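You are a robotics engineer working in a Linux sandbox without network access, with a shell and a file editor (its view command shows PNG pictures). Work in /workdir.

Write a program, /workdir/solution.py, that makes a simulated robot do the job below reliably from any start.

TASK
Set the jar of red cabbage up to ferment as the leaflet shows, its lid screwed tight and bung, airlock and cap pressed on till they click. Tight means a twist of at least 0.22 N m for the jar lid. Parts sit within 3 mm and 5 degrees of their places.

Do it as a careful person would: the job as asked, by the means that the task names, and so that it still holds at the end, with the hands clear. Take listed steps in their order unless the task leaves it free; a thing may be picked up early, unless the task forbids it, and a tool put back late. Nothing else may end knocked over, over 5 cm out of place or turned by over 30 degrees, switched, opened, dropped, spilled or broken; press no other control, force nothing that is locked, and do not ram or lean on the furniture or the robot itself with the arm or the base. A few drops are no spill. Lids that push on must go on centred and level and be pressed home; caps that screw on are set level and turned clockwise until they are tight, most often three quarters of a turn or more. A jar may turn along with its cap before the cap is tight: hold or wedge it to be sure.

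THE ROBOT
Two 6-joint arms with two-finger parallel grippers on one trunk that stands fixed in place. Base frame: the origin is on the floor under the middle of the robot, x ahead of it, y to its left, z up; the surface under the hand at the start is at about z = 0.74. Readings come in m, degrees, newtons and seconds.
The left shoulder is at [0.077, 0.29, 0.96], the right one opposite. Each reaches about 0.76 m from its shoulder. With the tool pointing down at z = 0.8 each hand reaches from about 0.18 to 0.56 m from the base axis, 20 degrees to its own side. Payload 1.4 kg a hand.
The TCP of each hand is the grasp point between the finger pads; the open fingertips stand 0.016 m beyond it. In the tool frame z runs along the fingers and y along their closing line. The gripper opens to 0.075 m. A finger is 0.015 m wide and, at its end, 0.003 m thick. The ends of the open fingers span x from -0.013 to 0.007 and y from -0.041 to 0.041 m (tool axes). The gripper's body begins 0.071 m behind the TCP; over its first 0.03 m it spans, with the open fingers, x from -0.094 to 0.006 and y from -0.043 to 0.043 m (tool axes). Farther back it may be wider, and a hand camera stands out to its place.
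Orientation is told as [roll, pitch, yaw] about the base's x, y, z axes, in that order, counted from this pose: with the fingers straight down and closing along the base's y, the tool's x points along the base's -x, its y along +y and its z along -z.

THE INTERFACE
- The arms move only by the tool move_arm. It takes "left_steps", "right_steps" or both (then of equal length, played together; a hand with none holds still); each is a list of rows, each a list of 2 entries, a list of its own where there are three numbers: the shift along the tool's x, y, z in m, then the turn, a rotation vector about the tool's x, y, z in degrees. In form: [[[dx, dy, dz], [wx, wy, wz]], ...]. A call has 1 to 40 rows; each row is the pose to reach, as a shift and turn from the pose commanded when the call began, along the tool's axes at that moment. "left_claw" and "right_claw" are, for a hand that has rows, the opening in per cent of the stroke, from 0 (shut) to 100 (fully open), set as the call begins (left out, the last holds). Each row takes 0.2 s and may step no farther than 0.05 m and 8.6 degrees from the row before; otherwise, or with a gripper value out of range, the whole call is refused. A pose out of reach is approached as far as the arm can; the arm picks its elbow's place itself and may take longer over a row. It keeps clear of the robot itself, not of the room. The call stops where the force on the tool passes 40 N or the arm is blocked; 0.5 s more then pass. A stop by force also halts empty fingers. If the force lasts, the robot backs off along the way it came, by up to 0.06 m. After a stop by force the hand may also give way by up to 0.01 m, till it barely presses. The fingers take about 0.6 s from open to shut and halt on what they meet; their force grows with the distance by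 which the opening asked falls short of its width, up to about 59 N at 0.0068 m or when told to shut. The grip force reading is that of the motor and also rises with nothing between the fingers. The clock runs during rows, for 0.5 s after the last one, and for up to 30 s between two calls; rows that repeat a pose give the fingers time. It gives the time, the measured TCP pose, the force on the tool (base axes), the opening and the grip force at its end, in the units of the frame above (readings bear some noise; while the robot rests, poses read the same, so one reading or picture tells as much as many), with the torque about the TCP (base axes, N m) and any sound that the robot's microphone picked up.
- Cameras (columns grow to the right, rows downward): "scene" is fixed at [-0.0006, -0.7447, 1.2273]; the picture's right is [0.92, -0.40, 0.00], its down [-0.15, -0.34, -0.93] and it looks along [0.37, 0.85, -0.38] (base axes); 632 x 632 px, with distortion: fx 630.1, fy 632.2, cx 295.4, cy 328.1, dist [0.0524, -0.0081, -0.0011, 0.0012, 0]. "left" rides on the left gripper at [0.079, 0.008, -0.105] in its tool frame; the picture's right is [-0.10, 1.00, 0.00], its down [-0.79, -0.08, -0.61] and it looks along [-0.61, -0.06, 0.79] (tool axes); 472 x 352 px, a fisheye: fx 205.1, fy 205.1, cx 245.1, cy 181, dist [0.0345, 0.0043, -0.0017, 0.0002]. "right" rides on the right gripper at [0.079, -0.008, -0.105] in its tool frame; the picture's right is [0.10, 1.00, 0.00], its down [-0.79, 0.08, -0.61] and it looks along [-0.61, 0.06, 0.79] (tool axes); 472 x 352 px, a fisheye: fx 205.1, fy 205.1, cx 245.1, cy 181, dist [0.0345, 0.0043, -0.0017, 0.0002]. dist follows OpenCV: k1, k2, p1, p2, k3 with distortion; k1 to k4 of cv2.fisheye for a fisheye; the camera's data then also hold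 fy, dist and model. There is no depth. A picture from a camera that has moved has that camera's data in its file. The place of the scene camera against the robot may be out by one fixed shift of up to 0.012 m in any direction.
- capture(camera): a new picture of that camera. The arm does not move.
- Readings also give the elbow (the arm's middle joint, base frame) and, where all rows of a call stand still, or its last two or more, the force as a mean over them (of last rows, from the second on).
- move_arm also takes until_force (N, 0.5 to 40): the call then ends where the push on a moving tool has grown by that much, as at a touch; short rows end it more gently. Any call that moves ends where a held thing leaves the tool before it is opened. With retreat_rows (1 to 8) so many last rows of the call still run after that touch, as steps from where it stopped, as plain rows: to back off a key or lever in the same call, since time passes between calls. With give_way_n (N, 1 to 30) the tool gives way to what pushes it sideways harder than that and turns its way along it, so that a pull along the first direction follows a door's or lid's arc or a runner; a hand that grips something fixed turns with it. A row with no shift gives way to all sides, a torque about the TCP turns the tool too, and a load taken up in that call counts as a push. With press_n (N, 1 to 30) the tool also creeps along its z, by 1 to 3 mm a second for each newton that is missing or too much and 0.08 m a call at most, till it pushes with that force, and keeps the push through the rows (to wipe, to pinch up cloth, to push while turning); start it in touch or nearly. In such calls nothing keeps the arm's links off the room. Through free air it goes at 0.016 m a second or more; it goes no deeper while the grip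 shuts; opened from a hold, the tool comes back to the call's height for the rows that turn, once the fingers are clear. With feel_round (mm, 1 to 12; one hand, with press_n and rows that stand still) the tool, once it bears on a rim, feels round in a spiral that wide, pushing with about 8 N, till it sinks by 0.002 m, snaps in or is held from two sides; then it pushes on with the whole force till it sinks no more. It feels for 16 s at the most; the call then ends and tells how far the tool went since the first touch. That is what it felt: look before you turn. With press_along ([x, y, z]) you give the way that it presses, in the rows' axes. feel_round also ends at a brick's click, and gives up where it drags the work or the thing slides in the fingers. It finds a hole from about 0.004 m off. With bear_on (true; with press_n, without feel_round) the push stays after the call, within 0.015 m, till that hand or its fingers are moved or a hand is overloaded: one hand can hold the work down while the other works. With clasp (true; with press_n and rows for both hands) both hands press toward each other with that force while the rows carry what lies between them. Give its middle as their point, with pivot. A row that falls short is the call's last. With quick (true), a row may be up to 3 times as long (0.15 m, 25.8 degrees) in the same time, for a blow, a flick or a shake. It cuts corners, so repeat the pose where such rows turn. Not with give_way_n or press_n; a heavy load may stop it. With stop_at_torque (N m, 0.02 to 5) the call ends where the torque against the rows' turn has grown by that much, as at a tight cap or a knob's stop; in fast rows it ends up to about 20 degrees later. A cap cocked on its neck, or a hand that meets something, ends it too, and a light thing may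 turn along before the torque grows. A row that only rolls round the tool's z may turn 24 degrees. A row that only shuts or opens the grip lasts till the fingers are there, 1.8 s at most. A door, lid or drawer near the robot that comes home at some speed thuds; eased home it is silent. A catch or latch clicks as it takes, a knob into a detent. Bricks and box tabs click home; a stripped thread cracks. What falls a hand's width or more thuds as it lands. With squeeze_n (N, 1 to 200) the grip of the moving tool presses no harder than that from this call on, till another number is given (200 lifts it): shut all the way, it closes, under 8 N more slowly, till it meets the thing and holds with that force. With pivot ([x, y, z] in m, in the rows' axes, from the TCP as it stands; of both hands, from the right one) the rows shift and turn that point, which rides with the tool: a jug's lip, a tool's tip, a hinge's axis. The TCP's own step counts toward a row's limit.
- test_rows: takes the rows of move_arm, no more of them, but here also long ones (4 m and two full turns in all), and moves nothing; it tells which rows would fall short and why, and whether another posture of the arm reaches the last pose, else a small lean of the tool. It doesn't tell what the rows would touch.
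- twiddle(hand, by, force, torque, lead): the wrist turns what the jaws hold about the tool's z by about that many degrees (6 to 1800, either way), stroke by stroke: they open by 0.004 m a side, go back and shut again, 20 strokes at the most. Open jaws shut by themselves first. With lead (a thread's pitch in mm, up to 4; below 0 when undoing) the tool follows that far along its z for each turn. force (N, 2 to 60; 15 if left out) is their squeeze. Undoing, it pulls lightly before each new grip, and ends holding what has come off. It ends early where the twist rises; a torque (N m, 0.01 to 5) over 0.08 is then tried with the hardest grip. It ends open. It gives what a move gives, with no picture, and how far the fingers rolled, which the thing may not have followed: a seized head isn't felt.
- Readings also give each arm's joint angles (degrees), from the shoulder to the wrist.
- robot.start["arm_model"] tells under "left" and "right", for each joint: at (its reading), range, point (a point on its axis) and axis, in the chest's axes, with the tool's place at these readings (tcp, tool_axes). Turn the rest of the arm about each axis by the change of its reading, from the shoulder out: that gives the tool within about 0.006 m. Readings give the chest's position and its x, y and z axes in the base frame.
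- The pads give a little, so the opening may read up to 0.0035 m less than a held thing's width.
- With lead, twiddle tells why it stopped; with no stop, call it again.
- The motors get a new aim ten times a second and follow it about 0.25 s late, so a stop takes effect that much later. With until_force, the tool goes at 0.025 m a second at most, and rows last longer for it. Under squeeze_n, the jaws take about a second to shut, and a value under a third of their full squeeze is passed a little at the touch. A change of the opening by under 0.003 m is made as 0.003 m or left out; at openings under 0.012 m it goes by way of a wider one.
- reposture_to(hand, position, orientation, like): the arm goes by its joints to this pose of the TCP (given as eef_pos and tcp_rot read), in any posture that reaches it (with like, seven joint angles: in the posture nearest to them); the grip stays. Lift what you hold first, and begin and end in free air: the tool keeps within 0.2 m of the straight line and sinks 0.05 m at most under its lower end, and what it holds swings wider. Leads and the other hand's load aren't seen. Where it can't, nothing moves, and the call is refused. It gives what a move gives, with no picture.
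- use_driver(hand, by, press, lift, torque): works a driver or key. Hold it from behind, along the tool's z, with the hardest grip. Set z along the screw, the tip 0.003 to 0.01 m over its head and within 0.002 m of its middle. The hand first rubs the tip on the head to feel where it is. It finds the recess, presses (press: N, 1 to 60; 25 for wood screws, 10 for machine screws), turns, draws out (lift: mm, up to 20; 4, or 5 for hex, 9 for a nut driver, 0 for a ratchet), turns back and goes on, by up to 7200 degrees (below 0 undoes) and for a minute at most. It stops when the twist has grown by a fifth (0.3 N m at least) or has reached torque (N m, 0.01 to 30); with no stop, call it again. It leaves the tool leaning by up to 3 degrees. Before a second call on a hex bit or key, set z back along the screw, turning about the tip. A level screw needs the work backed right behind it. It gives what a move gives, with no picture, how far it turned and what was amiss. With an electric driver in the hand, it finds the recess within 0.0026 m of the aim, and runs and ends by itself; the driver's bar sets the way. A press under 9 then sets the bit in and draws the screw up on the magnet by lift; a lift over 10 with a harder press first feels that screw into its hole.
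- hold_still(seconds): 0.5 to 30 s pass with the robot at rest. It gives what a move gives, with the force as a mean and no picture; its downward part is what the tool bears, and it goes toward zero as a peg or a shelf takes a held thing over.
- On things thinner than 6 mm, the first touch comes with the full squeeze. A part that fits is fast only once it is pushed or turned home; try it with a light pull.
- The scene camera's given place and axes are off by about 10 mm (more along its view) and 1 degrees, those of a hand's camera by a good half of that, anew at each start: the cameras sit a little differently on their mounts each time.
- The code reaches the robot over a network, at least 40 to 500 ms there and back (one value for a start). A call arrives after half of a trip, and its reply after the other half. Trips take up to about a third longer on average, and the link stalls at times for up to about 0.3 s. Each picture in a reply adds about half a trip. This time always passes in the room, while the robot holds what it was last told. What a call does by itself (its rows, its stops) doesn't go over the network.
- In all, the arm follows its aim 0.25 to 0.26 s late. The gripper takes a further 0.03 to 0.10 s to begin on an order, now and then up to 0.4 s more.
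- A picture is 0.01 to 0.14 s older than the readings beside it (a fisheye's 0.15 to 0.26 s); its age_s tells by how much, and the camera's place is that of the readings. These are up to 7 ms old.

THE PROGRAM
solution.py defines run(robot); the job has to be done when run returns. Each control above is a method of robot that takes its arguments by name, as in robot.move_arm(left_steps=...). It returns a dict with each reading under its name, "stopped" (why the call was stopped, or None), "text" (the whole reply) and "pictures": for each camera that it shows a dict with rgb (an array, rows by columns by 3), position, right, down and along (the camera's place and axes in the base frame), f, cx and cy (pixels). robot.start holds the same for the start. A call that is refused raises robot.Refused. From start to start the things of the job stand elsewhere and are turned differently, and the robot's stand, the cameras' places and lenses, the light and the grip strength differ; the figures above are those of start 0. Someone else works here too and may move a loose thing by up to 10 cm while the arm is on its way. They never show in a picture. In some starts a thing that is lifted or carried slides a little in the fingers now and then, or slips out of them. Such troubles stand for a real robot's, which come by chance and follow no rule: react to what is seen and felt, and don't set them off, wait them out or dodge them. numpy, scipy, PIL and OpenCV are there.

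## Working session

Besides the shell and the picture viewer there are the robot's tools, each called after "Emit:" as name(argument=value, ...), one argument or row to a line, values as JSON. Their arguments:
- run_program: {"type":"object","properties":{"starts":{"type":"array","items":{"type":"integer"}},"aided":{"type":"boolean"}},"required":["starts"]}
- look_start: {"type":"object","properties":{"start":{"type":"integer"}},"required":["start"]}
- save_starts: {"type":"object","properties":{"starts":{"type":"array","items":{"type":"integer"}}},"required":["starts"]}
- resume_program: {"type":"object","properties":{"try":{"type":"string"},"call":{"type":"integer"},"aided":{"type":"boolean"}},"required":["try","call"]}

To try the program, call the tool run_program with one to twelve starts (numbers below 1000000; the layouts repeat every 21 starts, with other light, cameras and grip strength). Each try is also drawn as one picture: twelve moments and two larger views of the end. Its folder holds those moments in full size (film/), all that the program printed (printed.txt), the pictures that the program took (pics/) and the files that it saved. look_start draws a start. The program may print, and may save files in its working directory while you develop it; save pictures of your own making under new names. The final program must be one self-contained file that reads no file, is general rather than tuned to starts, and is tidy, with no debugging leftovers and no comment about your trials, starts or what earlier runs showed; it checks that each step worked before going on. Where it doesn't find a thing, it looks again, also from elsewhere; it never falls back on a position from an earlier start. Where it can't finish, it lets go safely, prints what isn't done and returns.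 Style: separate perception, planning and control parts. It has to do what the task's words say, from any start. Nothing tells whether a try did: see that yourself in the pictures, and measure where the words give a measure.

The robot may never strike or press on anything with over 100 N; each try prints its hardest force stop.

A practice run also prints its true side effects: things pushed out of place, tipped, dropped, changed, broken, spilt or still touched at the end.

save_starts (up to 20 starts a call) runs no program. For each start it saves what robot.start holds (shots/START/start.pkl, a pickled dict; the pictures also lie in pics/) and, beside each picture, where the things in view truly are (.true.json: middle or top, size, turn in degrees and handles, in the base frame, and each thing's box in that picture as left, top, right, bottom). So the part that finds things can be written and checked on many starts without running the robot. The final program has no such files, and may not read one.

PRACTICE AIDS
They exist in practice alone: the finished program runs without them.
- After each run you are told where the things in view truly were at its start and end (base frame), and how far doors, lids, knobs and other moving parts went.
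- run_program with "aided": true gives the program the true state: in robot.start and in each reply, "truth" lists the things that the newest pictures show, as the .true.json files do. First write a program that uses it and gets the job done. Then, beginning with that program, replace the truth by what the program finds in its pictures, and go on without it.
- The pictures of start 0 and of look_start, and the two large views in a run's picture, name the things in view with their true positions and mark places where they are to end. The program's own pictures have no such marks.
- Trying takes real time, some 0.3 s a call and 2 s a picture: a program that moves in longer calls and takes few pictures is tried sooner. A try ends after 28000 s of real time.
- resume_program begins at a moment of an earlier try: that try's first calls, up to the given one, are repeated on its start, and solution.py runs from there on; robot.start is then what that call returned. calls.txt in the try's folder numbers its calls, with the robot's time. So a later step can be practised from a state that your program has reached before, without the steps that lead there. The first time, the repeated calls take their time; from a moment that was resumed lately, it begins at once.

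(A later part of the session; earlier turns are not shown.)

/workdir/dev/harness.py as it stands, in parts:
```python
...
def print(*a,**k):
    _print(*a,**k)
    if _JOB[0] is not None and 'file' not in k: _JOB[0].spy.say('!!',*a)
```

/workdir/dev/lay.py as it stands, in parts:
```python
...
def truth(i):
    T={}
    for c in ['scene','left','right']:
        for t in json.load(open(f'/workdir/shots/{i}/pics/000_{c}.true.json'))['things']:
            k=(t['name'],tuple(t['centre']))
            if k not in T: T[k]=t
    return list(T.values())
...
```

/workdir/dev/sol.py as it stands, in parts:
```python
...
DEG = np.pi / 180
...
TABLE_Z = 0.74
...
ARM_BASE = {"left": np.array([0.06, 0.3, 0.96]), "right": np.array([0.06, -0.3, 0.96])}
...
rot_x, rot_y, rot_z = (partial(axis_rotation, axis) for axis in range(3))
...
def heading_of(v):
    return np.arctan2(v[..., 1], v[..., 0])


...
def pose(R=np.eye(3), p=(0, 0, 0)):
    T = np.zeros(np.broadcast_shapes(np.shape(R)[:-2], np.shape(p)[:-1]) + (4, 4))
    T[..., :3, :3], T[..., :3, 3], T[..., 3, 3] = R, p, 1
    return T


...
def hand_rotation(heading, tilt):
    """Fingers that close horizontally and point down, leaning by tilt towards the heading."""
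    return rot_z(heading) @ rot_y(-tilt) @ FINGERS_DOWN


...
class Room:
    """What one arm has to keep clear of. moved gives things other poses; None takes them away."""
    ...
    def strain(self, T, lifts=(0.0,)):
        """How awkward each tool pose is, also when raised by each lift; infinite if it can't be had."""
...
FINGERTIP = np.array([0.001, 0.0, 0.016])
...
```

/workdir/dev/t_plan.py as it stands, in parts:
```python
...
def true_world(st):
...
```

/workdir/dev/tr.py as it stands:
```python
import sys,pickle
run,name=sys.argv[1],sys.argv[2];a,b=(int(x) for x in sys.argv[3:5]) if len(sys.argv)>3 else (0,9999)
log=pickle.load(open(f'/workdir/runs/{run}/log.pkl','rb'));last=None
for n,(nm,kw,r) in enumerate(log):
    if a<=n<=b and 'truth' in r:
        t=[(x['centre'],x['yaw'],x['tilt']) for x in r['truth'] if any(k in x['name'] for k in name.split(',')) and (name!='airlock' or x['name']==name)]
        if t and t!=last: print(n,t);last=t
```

```bash
cd /workdir && for s in 3 12; do echo == $s; grep -n "!!\|=====.*true\|drag\|put_down\|press_again\|recover\|has_moved\|-- scan" runs/022_start$s/trace.txt; done; for s in 5 13; do echo == $s; awk '/===== weight 2/{f=1} f' runs/022_start$s/trace.txt | cut -c1-200 | head -60; done
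```

```text
== 3
1:-- scan
80:===== grid true[  0.   0. 123.] tilt0 est[  0.    0.  123.2] tilt0.0 err[0.  0.  0.2]
131:===== weight 1 true[  1.  -1. 112.] tilt0 est[  0.4  -0.4 112.2] tilt0.0 err[-0.6  0.6  0.2]
188:===== weight 2 true[  2.  -1. 128.] tilt0 est[  0.7  -0.3 128.2] tilt0.0 err[-1.3  0.7  0.2]
370:===== lid true[  0.   0. 155.] tilt0 est[  0.    0.  155.2] tilt0.0 err[0.  0.  0.2]
436:===== bung true[  0.   0. 172.] tilt0 est[  0.2   0.2 172.3] tilt0.0 err[0.2 0.2 0.3]
458:-- has_moved jar
531:-- press_again airlock
566:===== airlock true[  0.   0. 205.] tilt0 est[  0.3  -0.2 205.3] tilt0.0 err[ 0.3 -0.2  0.3]
628:===== float true[  1.  -1. 216.] tilt0 est[  0.7  -0.3 216.4] tilt0.0 err[-0.3  0.7  0.4]
711:===== cap true[  0.   0. 240.] tilt0 est[  0.8  -0.3 240.4] tilt0.0 err[ 0.8 -0.3  0.4]
== 12
1:-- scan
46:-- has_moved jar
85:===== grid true[ -1.   0. 123.] tilt0 est[  0.    0.  123.1] tilt0.0 err[1.  0.  0.1]
135:===== weight 1 true[ -3.   1. 112.] tilt0 est[ -0.2  -0.2 112. ] tilt0.0 err[ 2.8 -1.2 -0. ]
182:===== weight 2 true[ -1.   0. 128.] tilt0 est[ -0.4   0.1 128. ] tilt0.0 err[ 0.6  0.1 -0. ]
204:-- has_moved jar
351:===== lid true[  0.   0. 155.] tilt0 est[  0.    0.  154.9] tilt0.0 err[ 0.   0.  -0.1]
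412:===== bung true[  0.   0. 172.] tilt0 est[  0.2   0.1 171.9] tilt0.0 err[ 0.2  0.1 -0.1]
423:!! Fitting the airlock: the airlock isn't where it was.
424:-- recover
428:-- scan
461:-- put_down airlock
559:===== airlock true[  0.   0. 205.] tilt0 est[  0.7   0.2 205.1] tilt0.0 err[0.7 0.2 0.1]
617:===== float true[  0.   1. 216.] tilt0 est[  1.2  -0.  216.2] tilt0.0 err[ 1.2 -1.   0.2]
675:===== cap true[  0.   0. 240.] tilt0 est[  1.3   0.1 240.2] tilt0.0 err[1.3 0.1 0.2]
== 5
===== weight 2
-- grasp weight 2 left
#87 t141 move r n22 d[ 316.8  -29.5 -374.3]  -> p[ 225.1 -496.9 1058.8] F[ 0.4 -0.3  0.4] M[0.0, 0.0, 0.0] w74.9 g0  
#88 t145 move l n14 d[102.3 135.6  77.3] {'left_claw': 93.33} -> p[576.8 207.  798. ] F[ 0.1 -0.2  0.4] M[0.03, 0.04, -0.04] w70.0 g0  
#89 capture left
   seen l.cab:26/147 l.jar:69/93 l.grid:19/239 l.w1:149/190 l.w2:0/166 l.lid:0/26
!! Fitting the weight 2: the weight 2 isn't where it was.
-- recover
#90 t147 move l n3 d[-1.2 -0.2 -0.5]  -> p[578.2 206.5 798.2] F[-1.4  0.2 -0.1] M[0.02, -0.01, -0.04] w70.0 g0  
#91 t149 move l n7 d[-28.6   0.1 -41.3]  -> p[578.1 206.7 846.4] F[-0.  -0.2 -0.9] M[0.04, 0.0, 0.02] w70.0 g0  
#92 t150 move r n3 d[-0.4  0.   1. ]  -> p[ 225.5 -497.  1058.7] F[-0.7  0.6 -0.9] M[0.0, 0.01, -0.02] w74.9 g0  
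-- scan
#93 t154 move l n18 d[ 133.6 -142.1 -337.7] {'left_claw': 100.0} -> p[ 258.2  114.4 1050. ] F[ 0.3 -0.6  0.2] M[-0.01, -0.01, -0.02] w74.9 g0  
#94 capture left
#95 t157 move l n9 d[-56.5  77.9  -5.1] {'left_claw': 100.0} -> p[ 352.   109.8 1060.1] F[0.2 0.2 0.1] M[0.01, -0.01, -0.02] w74.9 g0  
#96 capture left
#97 t160 move l n10 d[ 29.2 203.4   2.2] {'left_claw': 100.0} -> p[ 391.   311.3 1050.5] F[1.  0.1 0.8] M[-0.01, -0.02, -0.01] w74.9 g0  
#98 capture left
#99 t163 move l n12 d[106.   51.6 -23.8] {'left_claw': 100.0} -> p[ 311.7  402.8 1049.9] F[1.3 0.5 0.9] M[-0.02, -0.04, 0.0] w74.9 g0  
#100 capture left
#101 t166 move l n8 d[ 11.2 127.  -13.1]  -> p[ 222.8  496.  1060.9] F[0.7 0.8 1.4] M[-0.04, 0.03, 0.01] w74.9 g0  
#102 t170 move r n19 d[263.  270.8 -60.9] {'right_claw': 100.0} -> p[ 260.9 -112.8 1050.1] F[-0.1  0.3 -0.1] M[0.05, 0.0, -0.01] w74.9 g0  
#103 capture right
#104 t173 move r n9 d[-55.  -77.3  -4.6] {'right_claw': 100.0} -> p[ 352.3 -112.  1060.7] F[-2.  -1.  -1.2] M[0.0, -0.01, 0.01] w74.9 g0  
#105 capture right
#106 t175 move r n10 d[  29.2 -202.3    3.3] {'right_claw': 100.0} -> p[ 389.2 -312.8 1050.1] F[ 1.7 -0.3  0.8] M[0.01, 0.01, -0.03] w74.9 g0  
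#107 capture right
#108 t179 move r n12 d[104.9 -51.3 -23.4] {'right_claw': 100.0} -> p[ 309.7 -401.1 1049.7] F[0.3 0.1 0.2] M[0.02, -0.04, -0.01] w74.9 g0  
#109 capture right
#110 t181 move r n8 d[   9.8 -127.1  -12.8]  -> p[ 223.6 -495.7 1060.4] F[ 0.8 -1.1  1.1] M[-0.01, 0.02, -0.03] w74.9 g0  
-- drag weight 2
#111 t192 move l n24 d[  89.6 -523.9  251.3] {'left_claw': 0.0} -> p[612.7 143.7 796.6] F[-1.5  0.1  0.6] M[-0.01, -0.02, 0.05] w0.0 g31  
#112 capture left
   seen l.cab:28/108 l.jar:22/32 l.grid:0/58 l.w1:53/74 l.w2:140/148
#113 t194 move l n5 d[18.  13.1 16.5]  -> p[611.8 143.6 768.3] F[-1.1  0.4  0.8] M[0.01, 0.0, 0.01] w0.0 g31  
#114 t198 move l n17 d[ 52.3  44.5 -69. ]  -> p[533.  198.9 752.3] F[ 1.2 -0.1 -1.1] M[-0.02, 0.03, 0.04] w0.0 g31  
#115 t199 move l n4 d[-27.2 -18.3 -18.2]  -> p[539.9 196.7 789.8] F[ 0.6  0.3 -0.9] M[-0.01, -0.01, 0.02] w0.0 g30  
#116 capture left
   seen l.cab:73/208 l.jar:88/98 l.grid:10/81 l.w1:42/61 l.w2:0/169 l.lid:2/29
-- has_moved weight 2
!! Fitting the weight 2: the weight 2 isn't where it was.
-- recover
#117 t202 move l n3 d[ 0.5 -0.7  2.3]  -> p[540.9 195.3 789.8] F[-1.1  0.1  0.8] M[-0.01, -0.01, -0.03] w0.0 g30  
#118 t203 move l n2 d[0. 0. 0.] {'left_claw': 21.33} -> p[540.1 195.4 789.4] F[0.4 0.2 0.3] M[-0.04, 0.02, 0.0] w15.8 g0  
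#119 t205 move l n7 d[-31.  -23.8 -29.7]  -> p[538.9 195.3 837.9] F[ 0.7  0.1 -0.8] M[-0.01, -0.02, 0.0] w15.8 g0  
#120 t207 move r n3 d[ 0.3 -0.2 -0. ]  -> p[ 223.6 -495.6 1060.5] F[-0.2 -0.2  0.2] M[0.02, 0.02, -0.01] w74.9 g0  
-- scan
#121 t212 move l n21 d[   4.6 -143.2 -264.5] {'left_claw': 100.0} -> p[ 337.   182.2 1060. ] F[ 0.6 -0.2  0.1] M[-0.04, -0.01, -0.01] w74.9 g0  
#122 capture left
#123 t214 move l n9 d[  0.5  99.  -10.5] {'left_claw': 100.0} -> p[ 428.9  215.2 1069.6] F[-1.5  0.3 -1.6] M[0.01, -0.01, 0.0] w74.9 g0  
#124 capture left
#125 t217 move l n11 d[-37.5 145.5   5.9] {'left_claw': 100.0} -> p[ 538.7  317.1 1078.4] F[0.7 0.1 0.4] M[0.01, -0.02, -0.01] w74.9 g0  
#126 capture left
#127 t221 move l n16 d[ 92.7 155.1 -52.7] {'left_claw': 100.0} -> p[ 394.6  435.5 1060.2] F[-0.  -0.2 -0.4] M[0.05, -0.01, -0.02] w74.9 g0  
#128 capture left
#129 t225 move l n12 d[117.9 -16.3 -50. ] {'left_claw': 100.0} -> p[ 283.3  500.4 1060.9] F[ 0.5 -0.1  0.6] M[0.0, -0.04, -0.04] w74.9 g0  
#130 capture left
#131 t227 move l n8 d[ 53.   17.5 -19.3]  -> p[ 225.8  496.1 1060.9] F[0.8 0.5 0.2] M[0.02, -0.01, -0.01] w74.9 g0  
#132 t232 move r n21 d[161.1 287.3 -45.1] {'right_claw': 100.0} -> p[ 337.5 -183.3 1061. ] F[-0.9  0.3 -0.8] M[0.02, -0.01, 0.02] w74.9 g0  
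#133 capture right
== 13
===== weight 2
-- drag weight 2
#93 t155 move r n27 d[ 325.8 -245.6 -418. ]  -> p[ 221.1 -495.9 1058.1] F[ 0.6 -0.6  1.1] M[0.03, -0.01, 0.01] w60.2 g0  
#94 t160 move l n21 d[-17.9 426.8 251.3] {'left_claw': 0.0} -> p[755.7 245.7 810.6] F[-1.8  0.2  0.6] M[0.03, 0.03, 0.03] w0.0 g19  
#95 capture left
   seen l.w2:164/165
#96 t162 move l n5 d[10.  28.3 10.3]  -> p[753.3 252.  776.4] F[-0.5  0.   1. ] M[0.01, -0.05, 0.02] w0.0 g19  
#97 t166 move l n17 d[ 29.   55.4 -81.7]  -> p[658.5 259.2 758.1] F[ 2.1  0.1 -0.7] M[-0.03, -0.05, 0.04] w0.0 g19  
#98 t167 move l n4 d[-20.4 -37.1 -13.1]  -> p[661.7 258.5 794.3] F[ 1.5 -0.2 -1. ] M[0.0, 0.01, 0.0] w0.0 g18  
#99 capture left
   seen l.w2:0/171
!! Fitting the weight 2: the weight 2 isn't where it was.
-- recover
#100 t169 move l n3 d[ 2.2 -0.1  2.3]  -> p[664.  256.4 794.4] F[-0.8 -0.1  0.9] M[0.01, 0.02, 0.01] w0.0 g19  
#101 t170 move l n2 d[0. 0. 0.] {'left_claw': 21.33} -> p[664.  256.4 794.3] F[-0.8 -0.1  0.8] M[0.0, 0.0, 0.02] w16.0 g0  
#102 t172 move l n7 d[-21.8 -42.1 -19.6]  -> p[665.7 256.2 843.7] F[ 0.9  0.3 -0.8] M[-0.03, -0.01, 0.01] w16.0 g0  
#103 t173 move r n3 d[ 1.5 -1.2  1. ]  -> p[ 220.4 -495.8 1057.1] F[0.4 0.2 0.2] M[0.01, 0.0, 0.03] w60.2 g0  
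-- scan
#104 t179 move l n25 d[ 135.4 -105.6 -445.6] {'left_claw': 100.0} -> p[ 255.7  114.3 1050.9] F[-0.6  0.6 -1.3] M[-0.02, 0.0, -0.02] w75.1 g0  
#105 capture left
#106 t182 move l n9 d[-56.9  79.1  -4.5] {'left_claw': 100.0} -> p[ 351.1  109.3 1058.9] F[-1.4  0.9 -1.1] M[-0.03, 0.01, 0.01] w75.1 g0  
#107 capture left
#108 t184 move l n10 d[ 28.7 203.8   2.1] {'left_claw': 100.0} -> p[ 390.   310.1 1048.3] F[0.7 0.3 0.2] M[0.01, -0.03, 0.02] w75.1 g0  
#109 capture left
#110 t188 move l n12 d[105.6  52.1 -25.2] {'left_claw': 100.0} -> p[ 311.9  401.6 1049. ] F[1.4 0.5 0.9] M[-0.01, 0.03, 0.0] w75.1 g0  
#111 capture left
#112 t190 move l n8 d[ 10.8 127.6 -12.9]  -> p[ 223.1  495.8 1061.2] F[0.4 0.4 0.6] M[-0.03, 0.04, 0.02] w75.1 g0  
#113 t195 move r n19 d[260.9 271.9 -60.2] {'right_claw': 100.0} -> p[ 256.2 -113.5 1051.7] F[-0.8  0.1 -0.1] M[0.02, 0.01, -0.05] w75.1 g0  
#114 capture right
#115 t198 move r n9 d[-56.6 -79.   -4. ] {'right_claw': 100.0} -> p[ 353.8 -109.9 1060.4] F[-1.2 -1.1 -1.2] M[0.03, -0.01, 0.0] w75.1 g0  
#116 capture right
#117 t200 move r n10 d[  30.4 -203.1    2.3] {'right_claw': 100.0} -> p[ 391.4 -311.5 1049.4] F[ 1.2 -0.5  0.2] M[-0.02, 0.01, -0.07] w75.1 g0  
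#118 capture right
#119 t204 move r n12 d[105.9 -51.5 -24.7] {'right_claw': 100.0} -> p[ 309.9 -400.9 1049.5] F[0.7 0.  0.4] M[0.0, 0.01, 0.01] w75.1 g0  
#120 capture right
#121 t206 move r n8 d[  10.  -127.2  -13.2]  -> p[ 223.1 -496.4 1061.3] F[ 0.   0.1 -0.3] M[0.0, -0.02, -0.01] w75.1 g0  
-- drag weight 2
#122 t217 move l n24 d[ -79.8 -560.9  284.6] {'left_claw': 0.0} -> p[752.3 253.  808.1] F[-2.5 -0.1  0.6] M[-0.02, 0.03, 0.05] w0.0 g5  
#123 capture left
   seen l.w2:166/169
#124 t219 move l n5 d[15.5 20.9 12.1]  -> p[752.3 253.8 780. ] F[-1.7  0.   0.6] M[-0.03, 0.01, 0.02] w0.0 g6  
#125 t220 move l n3 d[ 1.2  0.8 -0.5]  -> p[750.6 253.3 777.7] F[ 1.   0.1 -0.5] M[0.0, -0.02, 0.0] w0.0 g6  
#126 t224 move l n17 d[ 39.5  50.5 -79.1]  -> p[653.2 261.2 759.7] F[ 2.2 -0.4 -0.8] M[-0.02, -0.03, 0.04] w0.0 g5  
#127 t226 move l n4 d[-25.7 -32.  -14.4]  -> p[658.5 259.1 801. ] F[ 1.6  0.1 -0.9] M[0.02, -0.01, -0.02] w0.0 g6  
#128 capture left
   seen l.w2:0/169 l.lid:47/61
-- has_moved weight 2
!! Fitting the weight 2: the weight 2 isn't where it was.
-- recover
#129 t228 move l n3 d[-0.1 -2.7 -0.7]  -> p[658.7 257.8 802.7] F[ 0.6  0.4 -0.8] M[0.0, -0.01, -0.01] w0.0 g5  
#130 t229 move l n2 d[0. 0. 0.] {'left_claw': 21.33} -> p[658.7 258.  802.8] F[ 0.6  0.2 -0.9] M[-0.02, -0.01, 0.0] w16.0 g0  
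#131 t232 move l n7 d[-28.7 -36.  -24.9]  -> p[656.1 257.6 852.2] F[ 0.5  0.1 -0.7] M[0.03, -0.03, -0.02] w16.0 g0  
#132 t233 move r n3 d[-0.  -0.6 -0.4]  -> p[ 222.9 -496.5 1062. ] F[0.1 0.3 0. ] M[0.0, -0.05, 0.01] w75.1 g0  
-- scan
#133 t238 move l n22 d[  50.6  -91.2 -375.3] {'left_claw': 100.0} -> p[ 337.6  181.8 1063.4] F[-0.7  0.1 -0.9] M[-0.03, -0.01, 0.0] w74.5 g0  
#134 capture left
#135 t240 move l n9 d[ 1.2 98.7 -8.8] {'left_claw': 100.0} -> p[ 428.8  214.9 1070.2] F[-1.4  0.3 -1.1] M[-0.03, 0.04, -0.01] w74.5 g0  
#136 capture left
#137 t244 move l n11 d[-37.1 145.7   6.4] {'left_claw': 100.0} -> p[ 539.8  318.3 1079.9] F[-1.6 -0.1 -1.1] M[-0.01, 0.04, -0.01] w74.5 g0  
#138 capture left
```

```bash
cd /workdir && cat dev/mont.py dev/ov.py dev/lay.py dev/t_plan.py; python3 dev/tr.py 022_start5 weight 85 220; python3 dev/tr.py 022_start13 weight 90 230; python3 dev/mont.py 022_start5 2 2 - 112 116; cp pics/m.png pics/m1.png;  python3 dev/mont.py 022_start13 2 2 - 95 99 123 128
```

```text
import sys,glob,cv2,numpy as np
# mont.py run cols scale crop(x0,y0,x1,y1 or -) n1 n2 ...
run,cols,sc,crop=sys.argv[1],int(sys.argv[2]),float(sys.argv[3]),sys.argv[4]
import pickle
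log=pickle.load(open(f'/workdir/runs/{run}/log.pkl','rb'))
ims=[]
for n in sys.argv[5:]:
    for cam,p in log[int(n)][2]['pictures'].items():
        im=p['rgb'][...,::-1].copy()
        if crop!='-' and cam!='scene':
            x0,y0,x1,y1=map(int,crop.split(','));im=im[y0:y1,x0:x1]
        im=cv2.resize(im,None,fx=sc,fy=sc,interpolation=cv2.INTER_CUBIC)
        if ims and im.shape!=ims[0].shape: im=cv2.resize(im,ims[0].shape[1::-1],interpolation=cv2.INTER_AREA)
        cv2.putText(im,f'{n} {cam}',(4,14),0,0.5,(0,255,255),1);ims.append(im)
while len(ims)%cols: ims.append(ims[0]*0)
cv2.imwrite('/workdir/pics/m.png',np.vstack([np.hstack(ims[i:i+cols]) for i in range(0,len(ims),cols)]))
import sys,pickle
sys.path.insert(0,'/workdir/dev')
from sol import *
np.set_printoptions(precision=2,suppress=True,linewidth=190)
def world_from(d):
    w=World();w.__dict__.update(pickle.loads(pickle.dumps(d)));th=w.things;w.things={}
    for n,x in th.items():
        t=Thing(x['kind'],x['pose']);t.__dict__.update(x);w.things[n]=t
    return w
def load(run):
    return pickle.load(open(f'/workdir/runs/{run}/log.pkl','rb')),{l['n']:l for l in pickle.load(open(f'/workdir/runs/{run}/looks.pkl','rb'))}
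def moment(log,l,when='after'):
    w=world_from(l[when]);views={}
    for k,c in enumerate(l['cams'][::-1]):
        v=View(log[l['n']-k][2]['pictures'][c]);v.balance(l['white'][c]);views[c]=v
    m=Moment(l['q'],views);w.aim_views(m);return w,m
def canvas(v,sc): return cv2.resize(v.rgb[...,::-1],None,fx=sc,fy=sc,interpolation=cv2.INTER_CUBIC)
def dots(im,px,sc,col):
    for p in px:
        p=((p+0.5)*sc-0.5)
        if 0<=p[0]<im.shape[1]-1 and 0<=p[1]<im.shape[0]-1: im[int(round(p[1])),int(round(p[0]))]=col
if __name__=='__main__':
    run,sc,crop,cols=sys.argv[1],int(sys.argv[2]),list(map(int,sys.argv[3].split(','))),int(sys.argv[4]);log,looks=load(run);ims=[]
    for n in sys.argv[5:]:
        w,m=moment(log,looks[int(n)])
        for c,v in m.views.items():
            im=canvas(v,sc)
            for name,t in w.things.items():
                T=inverse(v.pose)@w.pose_of(name,m.q)
                for k in w.things[name].looks:
                    dots(im,outline(v,SHAPES[k],T)[1],sc,(0,255,255))
                if name=='jar':
                    for r,z in((0.043,.15),(0.048,.15)): dots(im,v.pixels_of(carry(T,rim_points(r,z,90)[0])),sc,(0,0,255))
            im=im[crop[1]*sc:crop[3]*sc,crop[0]*sc:crop[2]*sc].copy();cv2.putText(im,f'{n} {c}',(4,14),0,0.5,(0,255,255),1);ims.append(im)
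    while len(ims)%cols: ims.append(ims[0]*0)
    cv2.imwrite('/workdir/pics/m.png',np.vstack([np.hstack(ims[i:i+cols]) for i in range(0,len(ims),cols)]))
import json,pickle
def truth(i):
    T={}
    for c in ['scene','left','right']:
        for t in json.load(open(f'/workdir/shots/{i}/pics/000_{c}.true.json'))['things']:
            k=(t['name'],tuple(t['centre']))
            if k not in T: T[k]=t
    return list(T.values())
if __name__=='__main__':
  for i in range(12,24):
    s=pickle.load(open(f'/workdir/shots/{i}/start.pkl','rb'))
    T=truth(i)
    def f(n): return ' '.join('(%.2f,%.2f)'%tuple(t['centre'][:2])+(' %.0f'%t['yaw'] if n.startswith('airlock') and n in('airlock','airlock stand') else '') for t in T if t['name']==n)
    print(i,'jar',f('pickling jar'),'grid',f('pressing grid'),'w',f('pickle weight'),'lid',f('jar lid'),'bung',f('rubber bung'),'air',f('airlock'),'st',f('airlock stand'),'fl',f('airlock float'),'cap',f('airlock cap'))
  for i in range(0,24):
    s=pickle.load(open(f'/workdir/shots/{i}/start.pkl','rb'))
    print(i,s['left_eef_pos'],s['right_eef_pos'],s['left_tcp_rot'],s['right_tcp_rot'], s['pictures']['scene']['position'], round(s['pictures']['scene']['f']),s['pictures']['left']['f'],s['pictures']['left']['rgb'].shape, set(t['foot_top_z'][0] for t in truth(i)))
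  print({t['name']:t['size'] for i in range(40) for t in truth(i)})
  print(set((t['name'],tuple(t['size'])) for i in range(40) for t in truth(i)))
import sys,time,pickle
sys.path.insert(0,'/workdir/dev')
from sol import *
from lay import truth
from t_survey import NM
np.set_printoptions(precision=2,suppress=True,linewidth=190)
def true_world(st):
    w=World();k=0
    for t in truth(st):
        n=NM[t['name']]
        if n=='weight': k+=1;n='weight %d'%k
        if n=='leaflet':
            continue
        w.put(n,lying('airlock',np.array(t['centre']),t['yaw']*DEG) if n=='airlock' else standing(t['centre']),spread(1,1,1))
    w.free_table=(MAP_X>0.15)&(MAP_X<0.8)
    return w
H={'grid':.10,'weight 1':.103,'weight 2':.119,'lid':.14,'bung':.161,'airlock':.169,'float':.20,'cap':.236}
LF={'grid':(0,.02,.065),'weight 1':(.033,.06),'weight 2':(.017,.045),'lid':(0,.03),'bung':(0,.03),'airlock':(0,.04),'float':(0.02,.065),'cap':(0,.03)}
if __name__=='__main__':
  for st in (list(map(int,sys.argv[1:])) or range(21)):
    w=true_world(st);t0=time.time();out=[]
    if 'jar' not in w.things: print(st,'no jar');continue
    for n in PARTS:
        if n not in w.things: out.append(n+' ?');continue
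        f=FITS[n];seat=shifted(w.things['jar'].pose,UP*f.rest)
        p=plan_pick(w,n,shifted(w.things['jar'].pose,UP*f.lowest),np.linspace(0,f.entry+STANDOFF-f.lowest,3))
        if p is None:
            d=plan_drag(w,n);out.append(n[:3]+' DRAG '+str(d and (d.shift,round(angle_between(d.hand[:3,2],-UP)/DEG))))
            if d:
                w.things[n].pose=shifted(w.things[n].pose,d.shift);p=plan_pick(w,n,shifted(w.things['jar'].pose,UP*f.lowest),np.linspace(0,f.entry+STANDOFF-f.lowest,3))
        if p is None: out.append('NONE')
        else:
            tilt=angle_between(p.hand[:3,2],-w.things[n].pose[:3,2])/DEG
            out.append('%s %s%.0f%s'%(n[:3],p.side[0],tilt,('' if p.relay is None else ' RELAY')+(' roll%.0f'%(np.arcsin(p.hand[2,1])/DEG) if abs(p.hand[2,1])>0.1 else '')))
        w.things[n].pose=seat
    print(st,'|'.join(out),'%.1fs'%(time.time()-t0),flush=True)
85 [([0.578, 0.206, 0.748], -27.0, 0), ([0.555, 0.068, 0.852], -36.0, 0)]
88 [([0.631, 0.129, 0.748], -32.0, 0), ([0.555, 0.068, 0.852], -36.0, 0)]
90 [([0.785, 0.253, 0.748], 175.0, 0), ([0.379, 0.053, 0.852], -126.0, 0)]
97 [([0.782, 0.252, 0.748], 173.0, 0), ([0.379, 0.053, 0.852], -126.0, 0)]
126 [([0.776, 0.251, 0.748], 171.0, 0), ([0.379, 0.053, 0.852], -126.0, 0)]
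159 [([0.772, 0.252, 0.748], 171.0, 0), ([0.379, 0.053, 0.852], -126.0, 0)]
191 [([0.768, 0.251, 0.748], 170.0, 0), ([0.379, 0.053, 0.852], -126.0, 0)]
```

View /workdir/pics/m1.png

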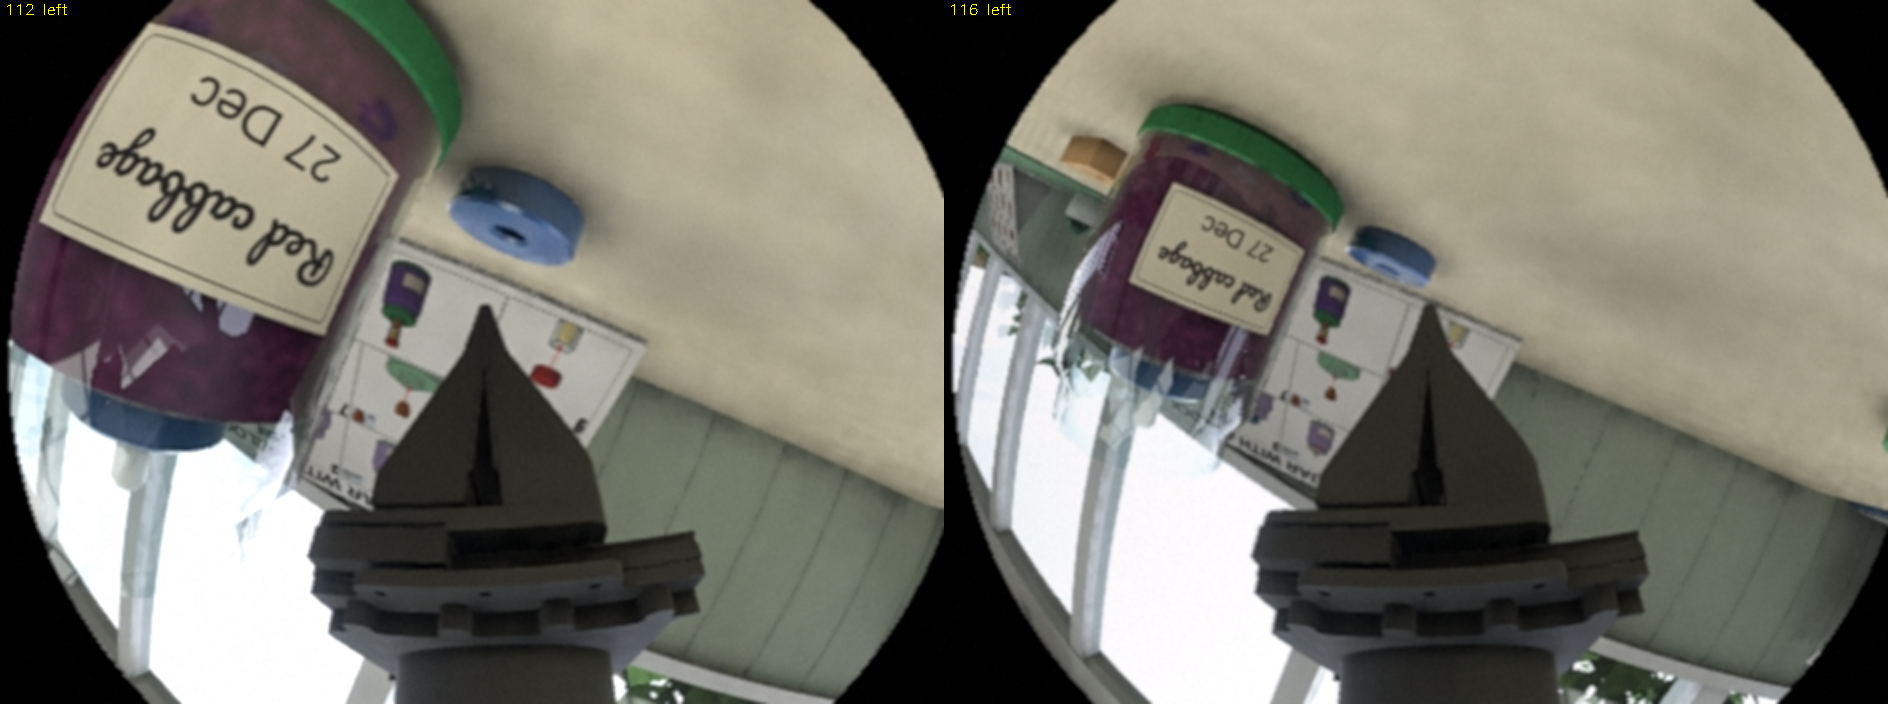

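View /workdir/pics/m.png

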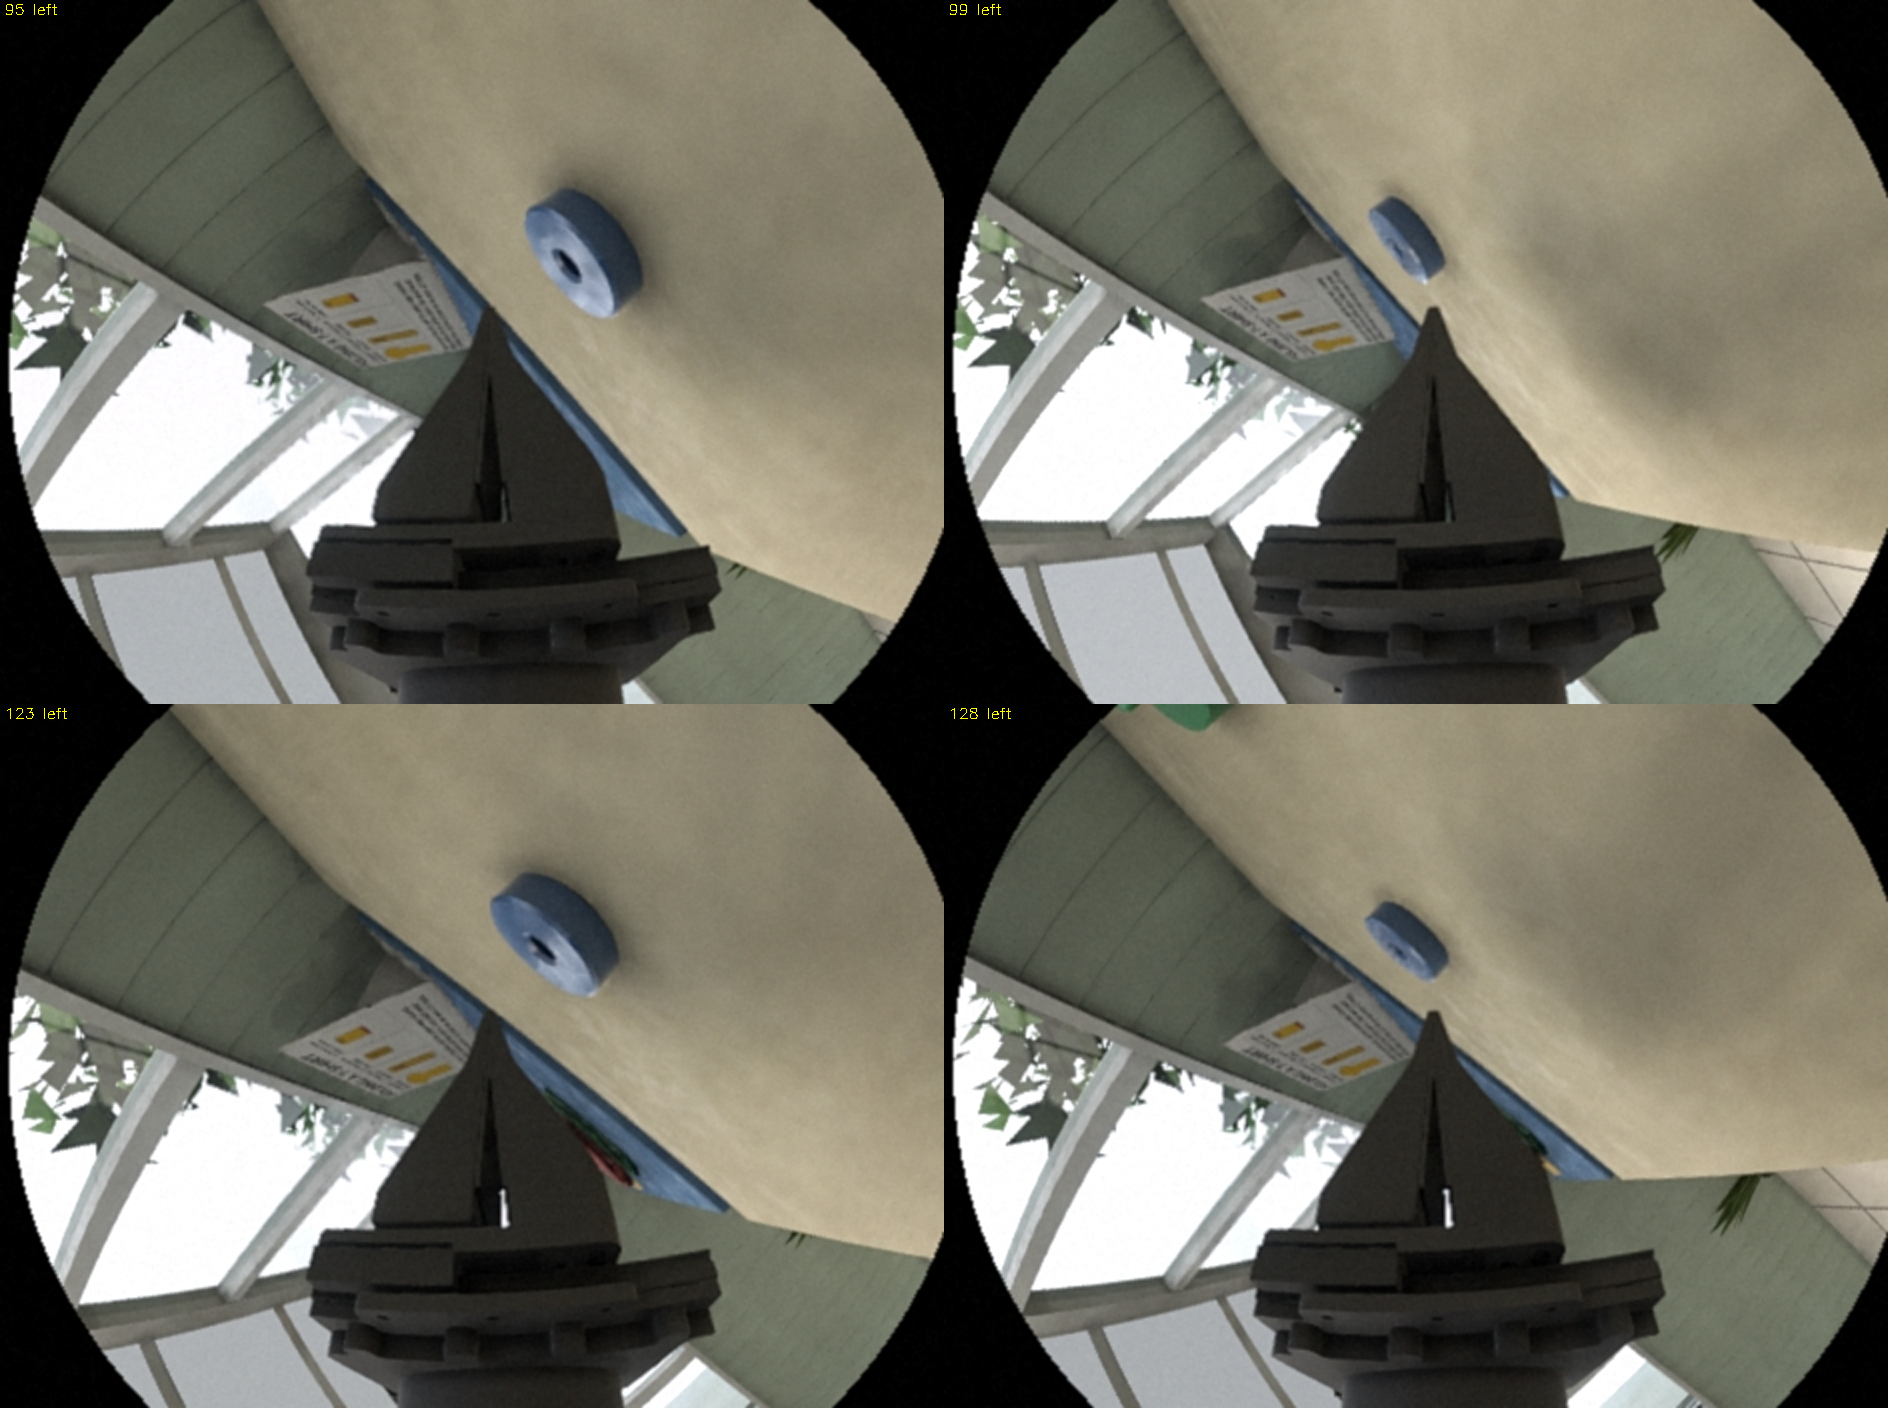

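```bash
cd /workdir && OMP_NUM_THREADS=1 python3 dev/t_plan.py; python3 - <<'E'
import sys;sys.path.insert(0,'dev')
from lay import truth
import numpy as np
for i in range(21):
    out=[]
    for t in truth(i):
        if t['name'] in('leaflet','cactus','succulent','airlock stand'): continue
        c=np.array(t['centre'][:2]);d=min(np.hypot(*(c-[.06,.3])),np.hypot(*(c-[.06,-.3])))
        if d>0.58: out.append('%s %.3f (%.2f,%.2f)'%(t['name'],d,*c))
    print(i,out)
E
```

```text
0 gri l30|wei l25|wei l25|lid l30|bun r45|air l90|flo l35|cap l35 1.4s
1 gri l30|wei r50|wei l25|lid l50|bun l25|air r60|flo l55|cap l35 1.2s
2 gri l45|wei l40|wei l40|lid l45|bun l45|air l95|flo l50|cap l50 1.3s
3 gri l45|wei l45|wei l45|lid l45|bun l45|air r100|flo l55|cap l50 1.2s
4 gri l50|wei l45|wei l45|lid l50|bun r50|air r100 roll10|flo r55|cap r50 1.0s
5 gri l35|wei l30|wei l30|lid l35|bun r50|air DRAG (array([-0.07,  0.06,  0.  ]), 45)|air r100 roll18|flo l45|cap l40 4.2s
6 gri l55|wei r25|wei r50|lid l55|bun r20|air r85|flo r50|cap r30 1.1s
7 gri l35|wei l30|wei l30|lid l30|bun l30|air r100|flo l40|cap l40 1.2s
8 gri l50|wei r40|wei l45|lid l50|bun r35|air l95|flo r20|cap r15 1.6s
9 gri l40|wei l35|wei l35|lid l40|bun l40|air l90|flo l45|cap l45 1.3s
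10 gri l40|wei r35|wei l35|lid l40|bun r35|air r55|flo r45|cap r50 1.2s
11 gri l30|wei l25|wei l25|lid l30|bun l30|air l90|flo l40|cap l45 1.4s
12 gri l30|wei l25|wei l35|lid l30|bun l25|air r140 RELAY roll-24|flo l50|cap l35 3.5s
13 gri l15|wei DRAG (array([-0.09,  0.01,  0.  ]), 66)|wei l45|wei r35|lid l50|bun r20|air l40|flo l25|cap r30 4.5s
14 gri l40|wei l40|wei l35|lid l40|bun l35|air r100|flo l45|cap l45 1.0s
15 gri l20|wei l15|wei l20|lid l20|bun l40|air l40|flo l30|cap l25 1.3s
16 gri l40|wei l45|wei l40|lid l40|bun l40|air r95|flo l50|cap l45 1.1s
17 gri DRAG (array([-0.09,  0.01,  0.  ]), 60)|gri l45|wei l40|wei l40|lid l55|bun l10|air l40|flo l25|cap l20 3.7s
18 gri l25|wei l20|wei l20|lid l25|bun r50|air l40|flo l30|cap l30 1.3s
19 gri l25|wei l20|wei l35|lid l25|bun l25|air r55|flo l45|cap l35 1.2s
20 gri l20|wei r50|wei l35 RELAY|lid l35|bun l15|air r85|flo r30|cap l25 2.3s
0 []
1 ['pickle weight 0.677 (0.68,-0.02)', 'jar lid 0.669 (0.73,0.32)']
2 ['pickling jar 0.587 (0.58,0.02)']
3 ['pickling jar 0.602 (0.62,0.07)']
4 ['pickling jar 0.613 (0.60,0.01)', 'pressing grid 0.598 (0.65,0.19)']
5 ['airlock 0.607 (0.63,-0.09)']
6 ['pressing grid 0.598 (0.65,0.40)', 'airlock float 0.642 (0.63,0.00)']
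7 []
8 []
9 []
10 []
11 []
12 ['pickle weight 0.585 (0.62,0.45)', 'airlock 0.652 (0.65,-0.01)']
13 ['pickle weight 0.727 (0.79,0.25)', 'pickle weight 0.586 (0.57,-0.01)', 'jar lid 0.672 (0.69,0.07)']
14 ['pickle weight 0.607 (0.59,-0.01)']
15 ['rubber bung 0.614 (0.61,0.03)']
16 ['pickle weight 0.662 (0.69,0.51)']
17 ['pressing grid 0.742 (0.80,0.25)', 'pickle weight 0.609 (0.66,0.19)', 'pickle weight 0.603 (0.63,0.10)', 'jar lid 0.698 (0.75,0.42)']
18 ['rubber bung 0.624 (0.62,0.03)']
19 ['pickle weight 0.591 (0.64,0.43)']
20 []
```

```bash
cd /workdir && cat dev/res.py; grep checkpoint runs/022_start13/trace.txt runs/022_start5/trace.txt; python3 - <<'E'
import sys;sys.path.insert(0,'dev')
from t_plan import *
for st,n in((13,'weight 1'),(17,'grid')):
    w=true_world(st);T=w.things[n].pose;side='left';print(T[:3,3])
    room=Room(w,side,0.0,moved={n:None});heading=heading_of(T[:3,3]-ARM_BASE[side]);u=np.array([np.cos(heading),np.sin(heading),0])
    for z in (0.004,0.014,0.036):
        print('z',z)
        for roll in (0,15,30,45,60,75,90,105,115):
            tilt,turn,d=np.meshgrid(np.arange(30,90,2),np.arange(-15,16,5),np.arange(0.6,0.8,0.002))
            R=(hand_rotation(heading+turn*DEG,tilt*DEG)@rot_z(roll*DEG)).reshape(-1,3,3)
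            P=np.r_[ARM_BASE[side][:2],TABLE_Z+z+0.004]+d.reshape(-1,1)*u
            s=room.strain(pose(R,P-R@FINGERTIP));ok=np.isfinite(s)
            i=np.argmax(np.where(ok,d.ravel(),0));print(' roll',roll,'reach %.3f'%d.ravel()[i],'tilt',tilt.ravel()[i],'turn',turn.ravel()[i])
    break
E
```

```text
def steps(job):
    for name in PARTS[PARTS.index(FROM):]:
        job.spy.say('=====',name)
        job.complete(name);job.spy.say('=====',compare(job,name));checkpoint(job,name.replace(' ',''))
    job.finish()
def run(robot): guarded(restore(robot,STATE),steps)
runs/022_start13/trace.txt:== checkpoint survey 23
runs/022_start13/trace.txt:== checkpoint grid 52
runs/022_start13/trace.txt:== checkpoint weight1 92
runs/022_start5/trace.txt:== checkpoint survey 23
runs/022_start5/trace.txt:== checkpoint grid 52
runs/022_start5/trace.txt:== checkpoint weight1 86
[0.79 0.25 0.74]
z 0.004
 roll 0 reach 0.700 tilt 50 turn 0
 roll 15 reach 0.700 tilt 50 turn -10
 roll 30 reach 0.712 tilt 52 turn -10
 roll 45 reach 0.728 tilt 56 turn -15
 roll 60 reach 0.748 tilt 62 turn -15
 roll 75 reach 0.758 tilt 66 turn -15
 roll 90 reach 0.758 tilt 64 turn -15
 roll 105 reach 0.746 tilt 54 turn -15
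 roll 115 reach 0.740 tilt 50 turn -5
z 0.014
 roll 0 reach 0.712 tilt 54 turn -5
 roll 15 reach 0.714 tilt 54 turn -10
 roll 30 reach 0.724 tilt 56 turn -10
 roll 45 reach 0.740 tilt 60 turn -10
 roll 60 reach 0.756 tilt 66 turn -15
 roll 75 reach 0.766 tilt 72 turn -15
 roll 90 reach 0.766 tilt 70 turn -15
 roll 105 reach 0.758 tilt 60 turn -15
 roll 115 reach 0.748 tilt 54 turn -5
z 0.036
 roll 0 reach 0.736 tilt 62 turn -5
 roll 15 reach 0.738 tilt 62 turn -10
 roll 30 reach 0.746 tilt 64 turn -10
 roll 45 reach 0.758 tilt 68 turn -15
 roll 60 reach 0.768 tilt 74 turn -15
 roll 75 reach 0.772 tilt 74 turn -15
 roll 90 reach 0.772 tilt 72 turn -15
 roll 105 reach 0.772 tilt 70 turn -15
 roll 115 reach 0.768 tilt 66 turn -5
```

Emit:
look_start(
  start=17,
)

```text
t: 0.0
left_eef_pos: [0.2964, 0.2609, 1.005]
left_tcp_rot: [-0.1, 0.0, 0.0]
left_force: [-0.3, 0.0, -0.6]
left_ft_torque: [0.0, -0.01, 0.01]
left_grip_width: 0.0749
left_grasp_force: 0.1
left_joint angles: [7.9, 2.6, 0.0, 96.2, 81.2, 89.9, 7.9]
left_elbow: [0.091, 0.2962, 1.2239]
right_eef_pos: [0.2639, -0.0671, 1.0055]
right_tcp_rot: [0.0, 0.2, 0.2]
right_force: [0.0, -0.1, -0.5]
right_ft_torque: [-0.01, 0.03, 0.03]
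right_grip_width: 0.0749
right_grasp_force: 0.0
right_joint angles: [43.1, 15.5, 0.0, 81.2, 83.5, 89.9, 43.0]
right_elbow: [0.1261, -0.2379, 1.2138]
chest position: [0.0, 0.0, 0.96]
chest axes: [[1.0, 0.0004, 0.0], [-0.0004, 1.0, 0.0], [0.0, 0.0, 1.0]]
pictures: runs/023_start17/pics/000_scene.png, runs/023_start17/pics/000_right.png, runs/023_start17/pics/000_left.png
```

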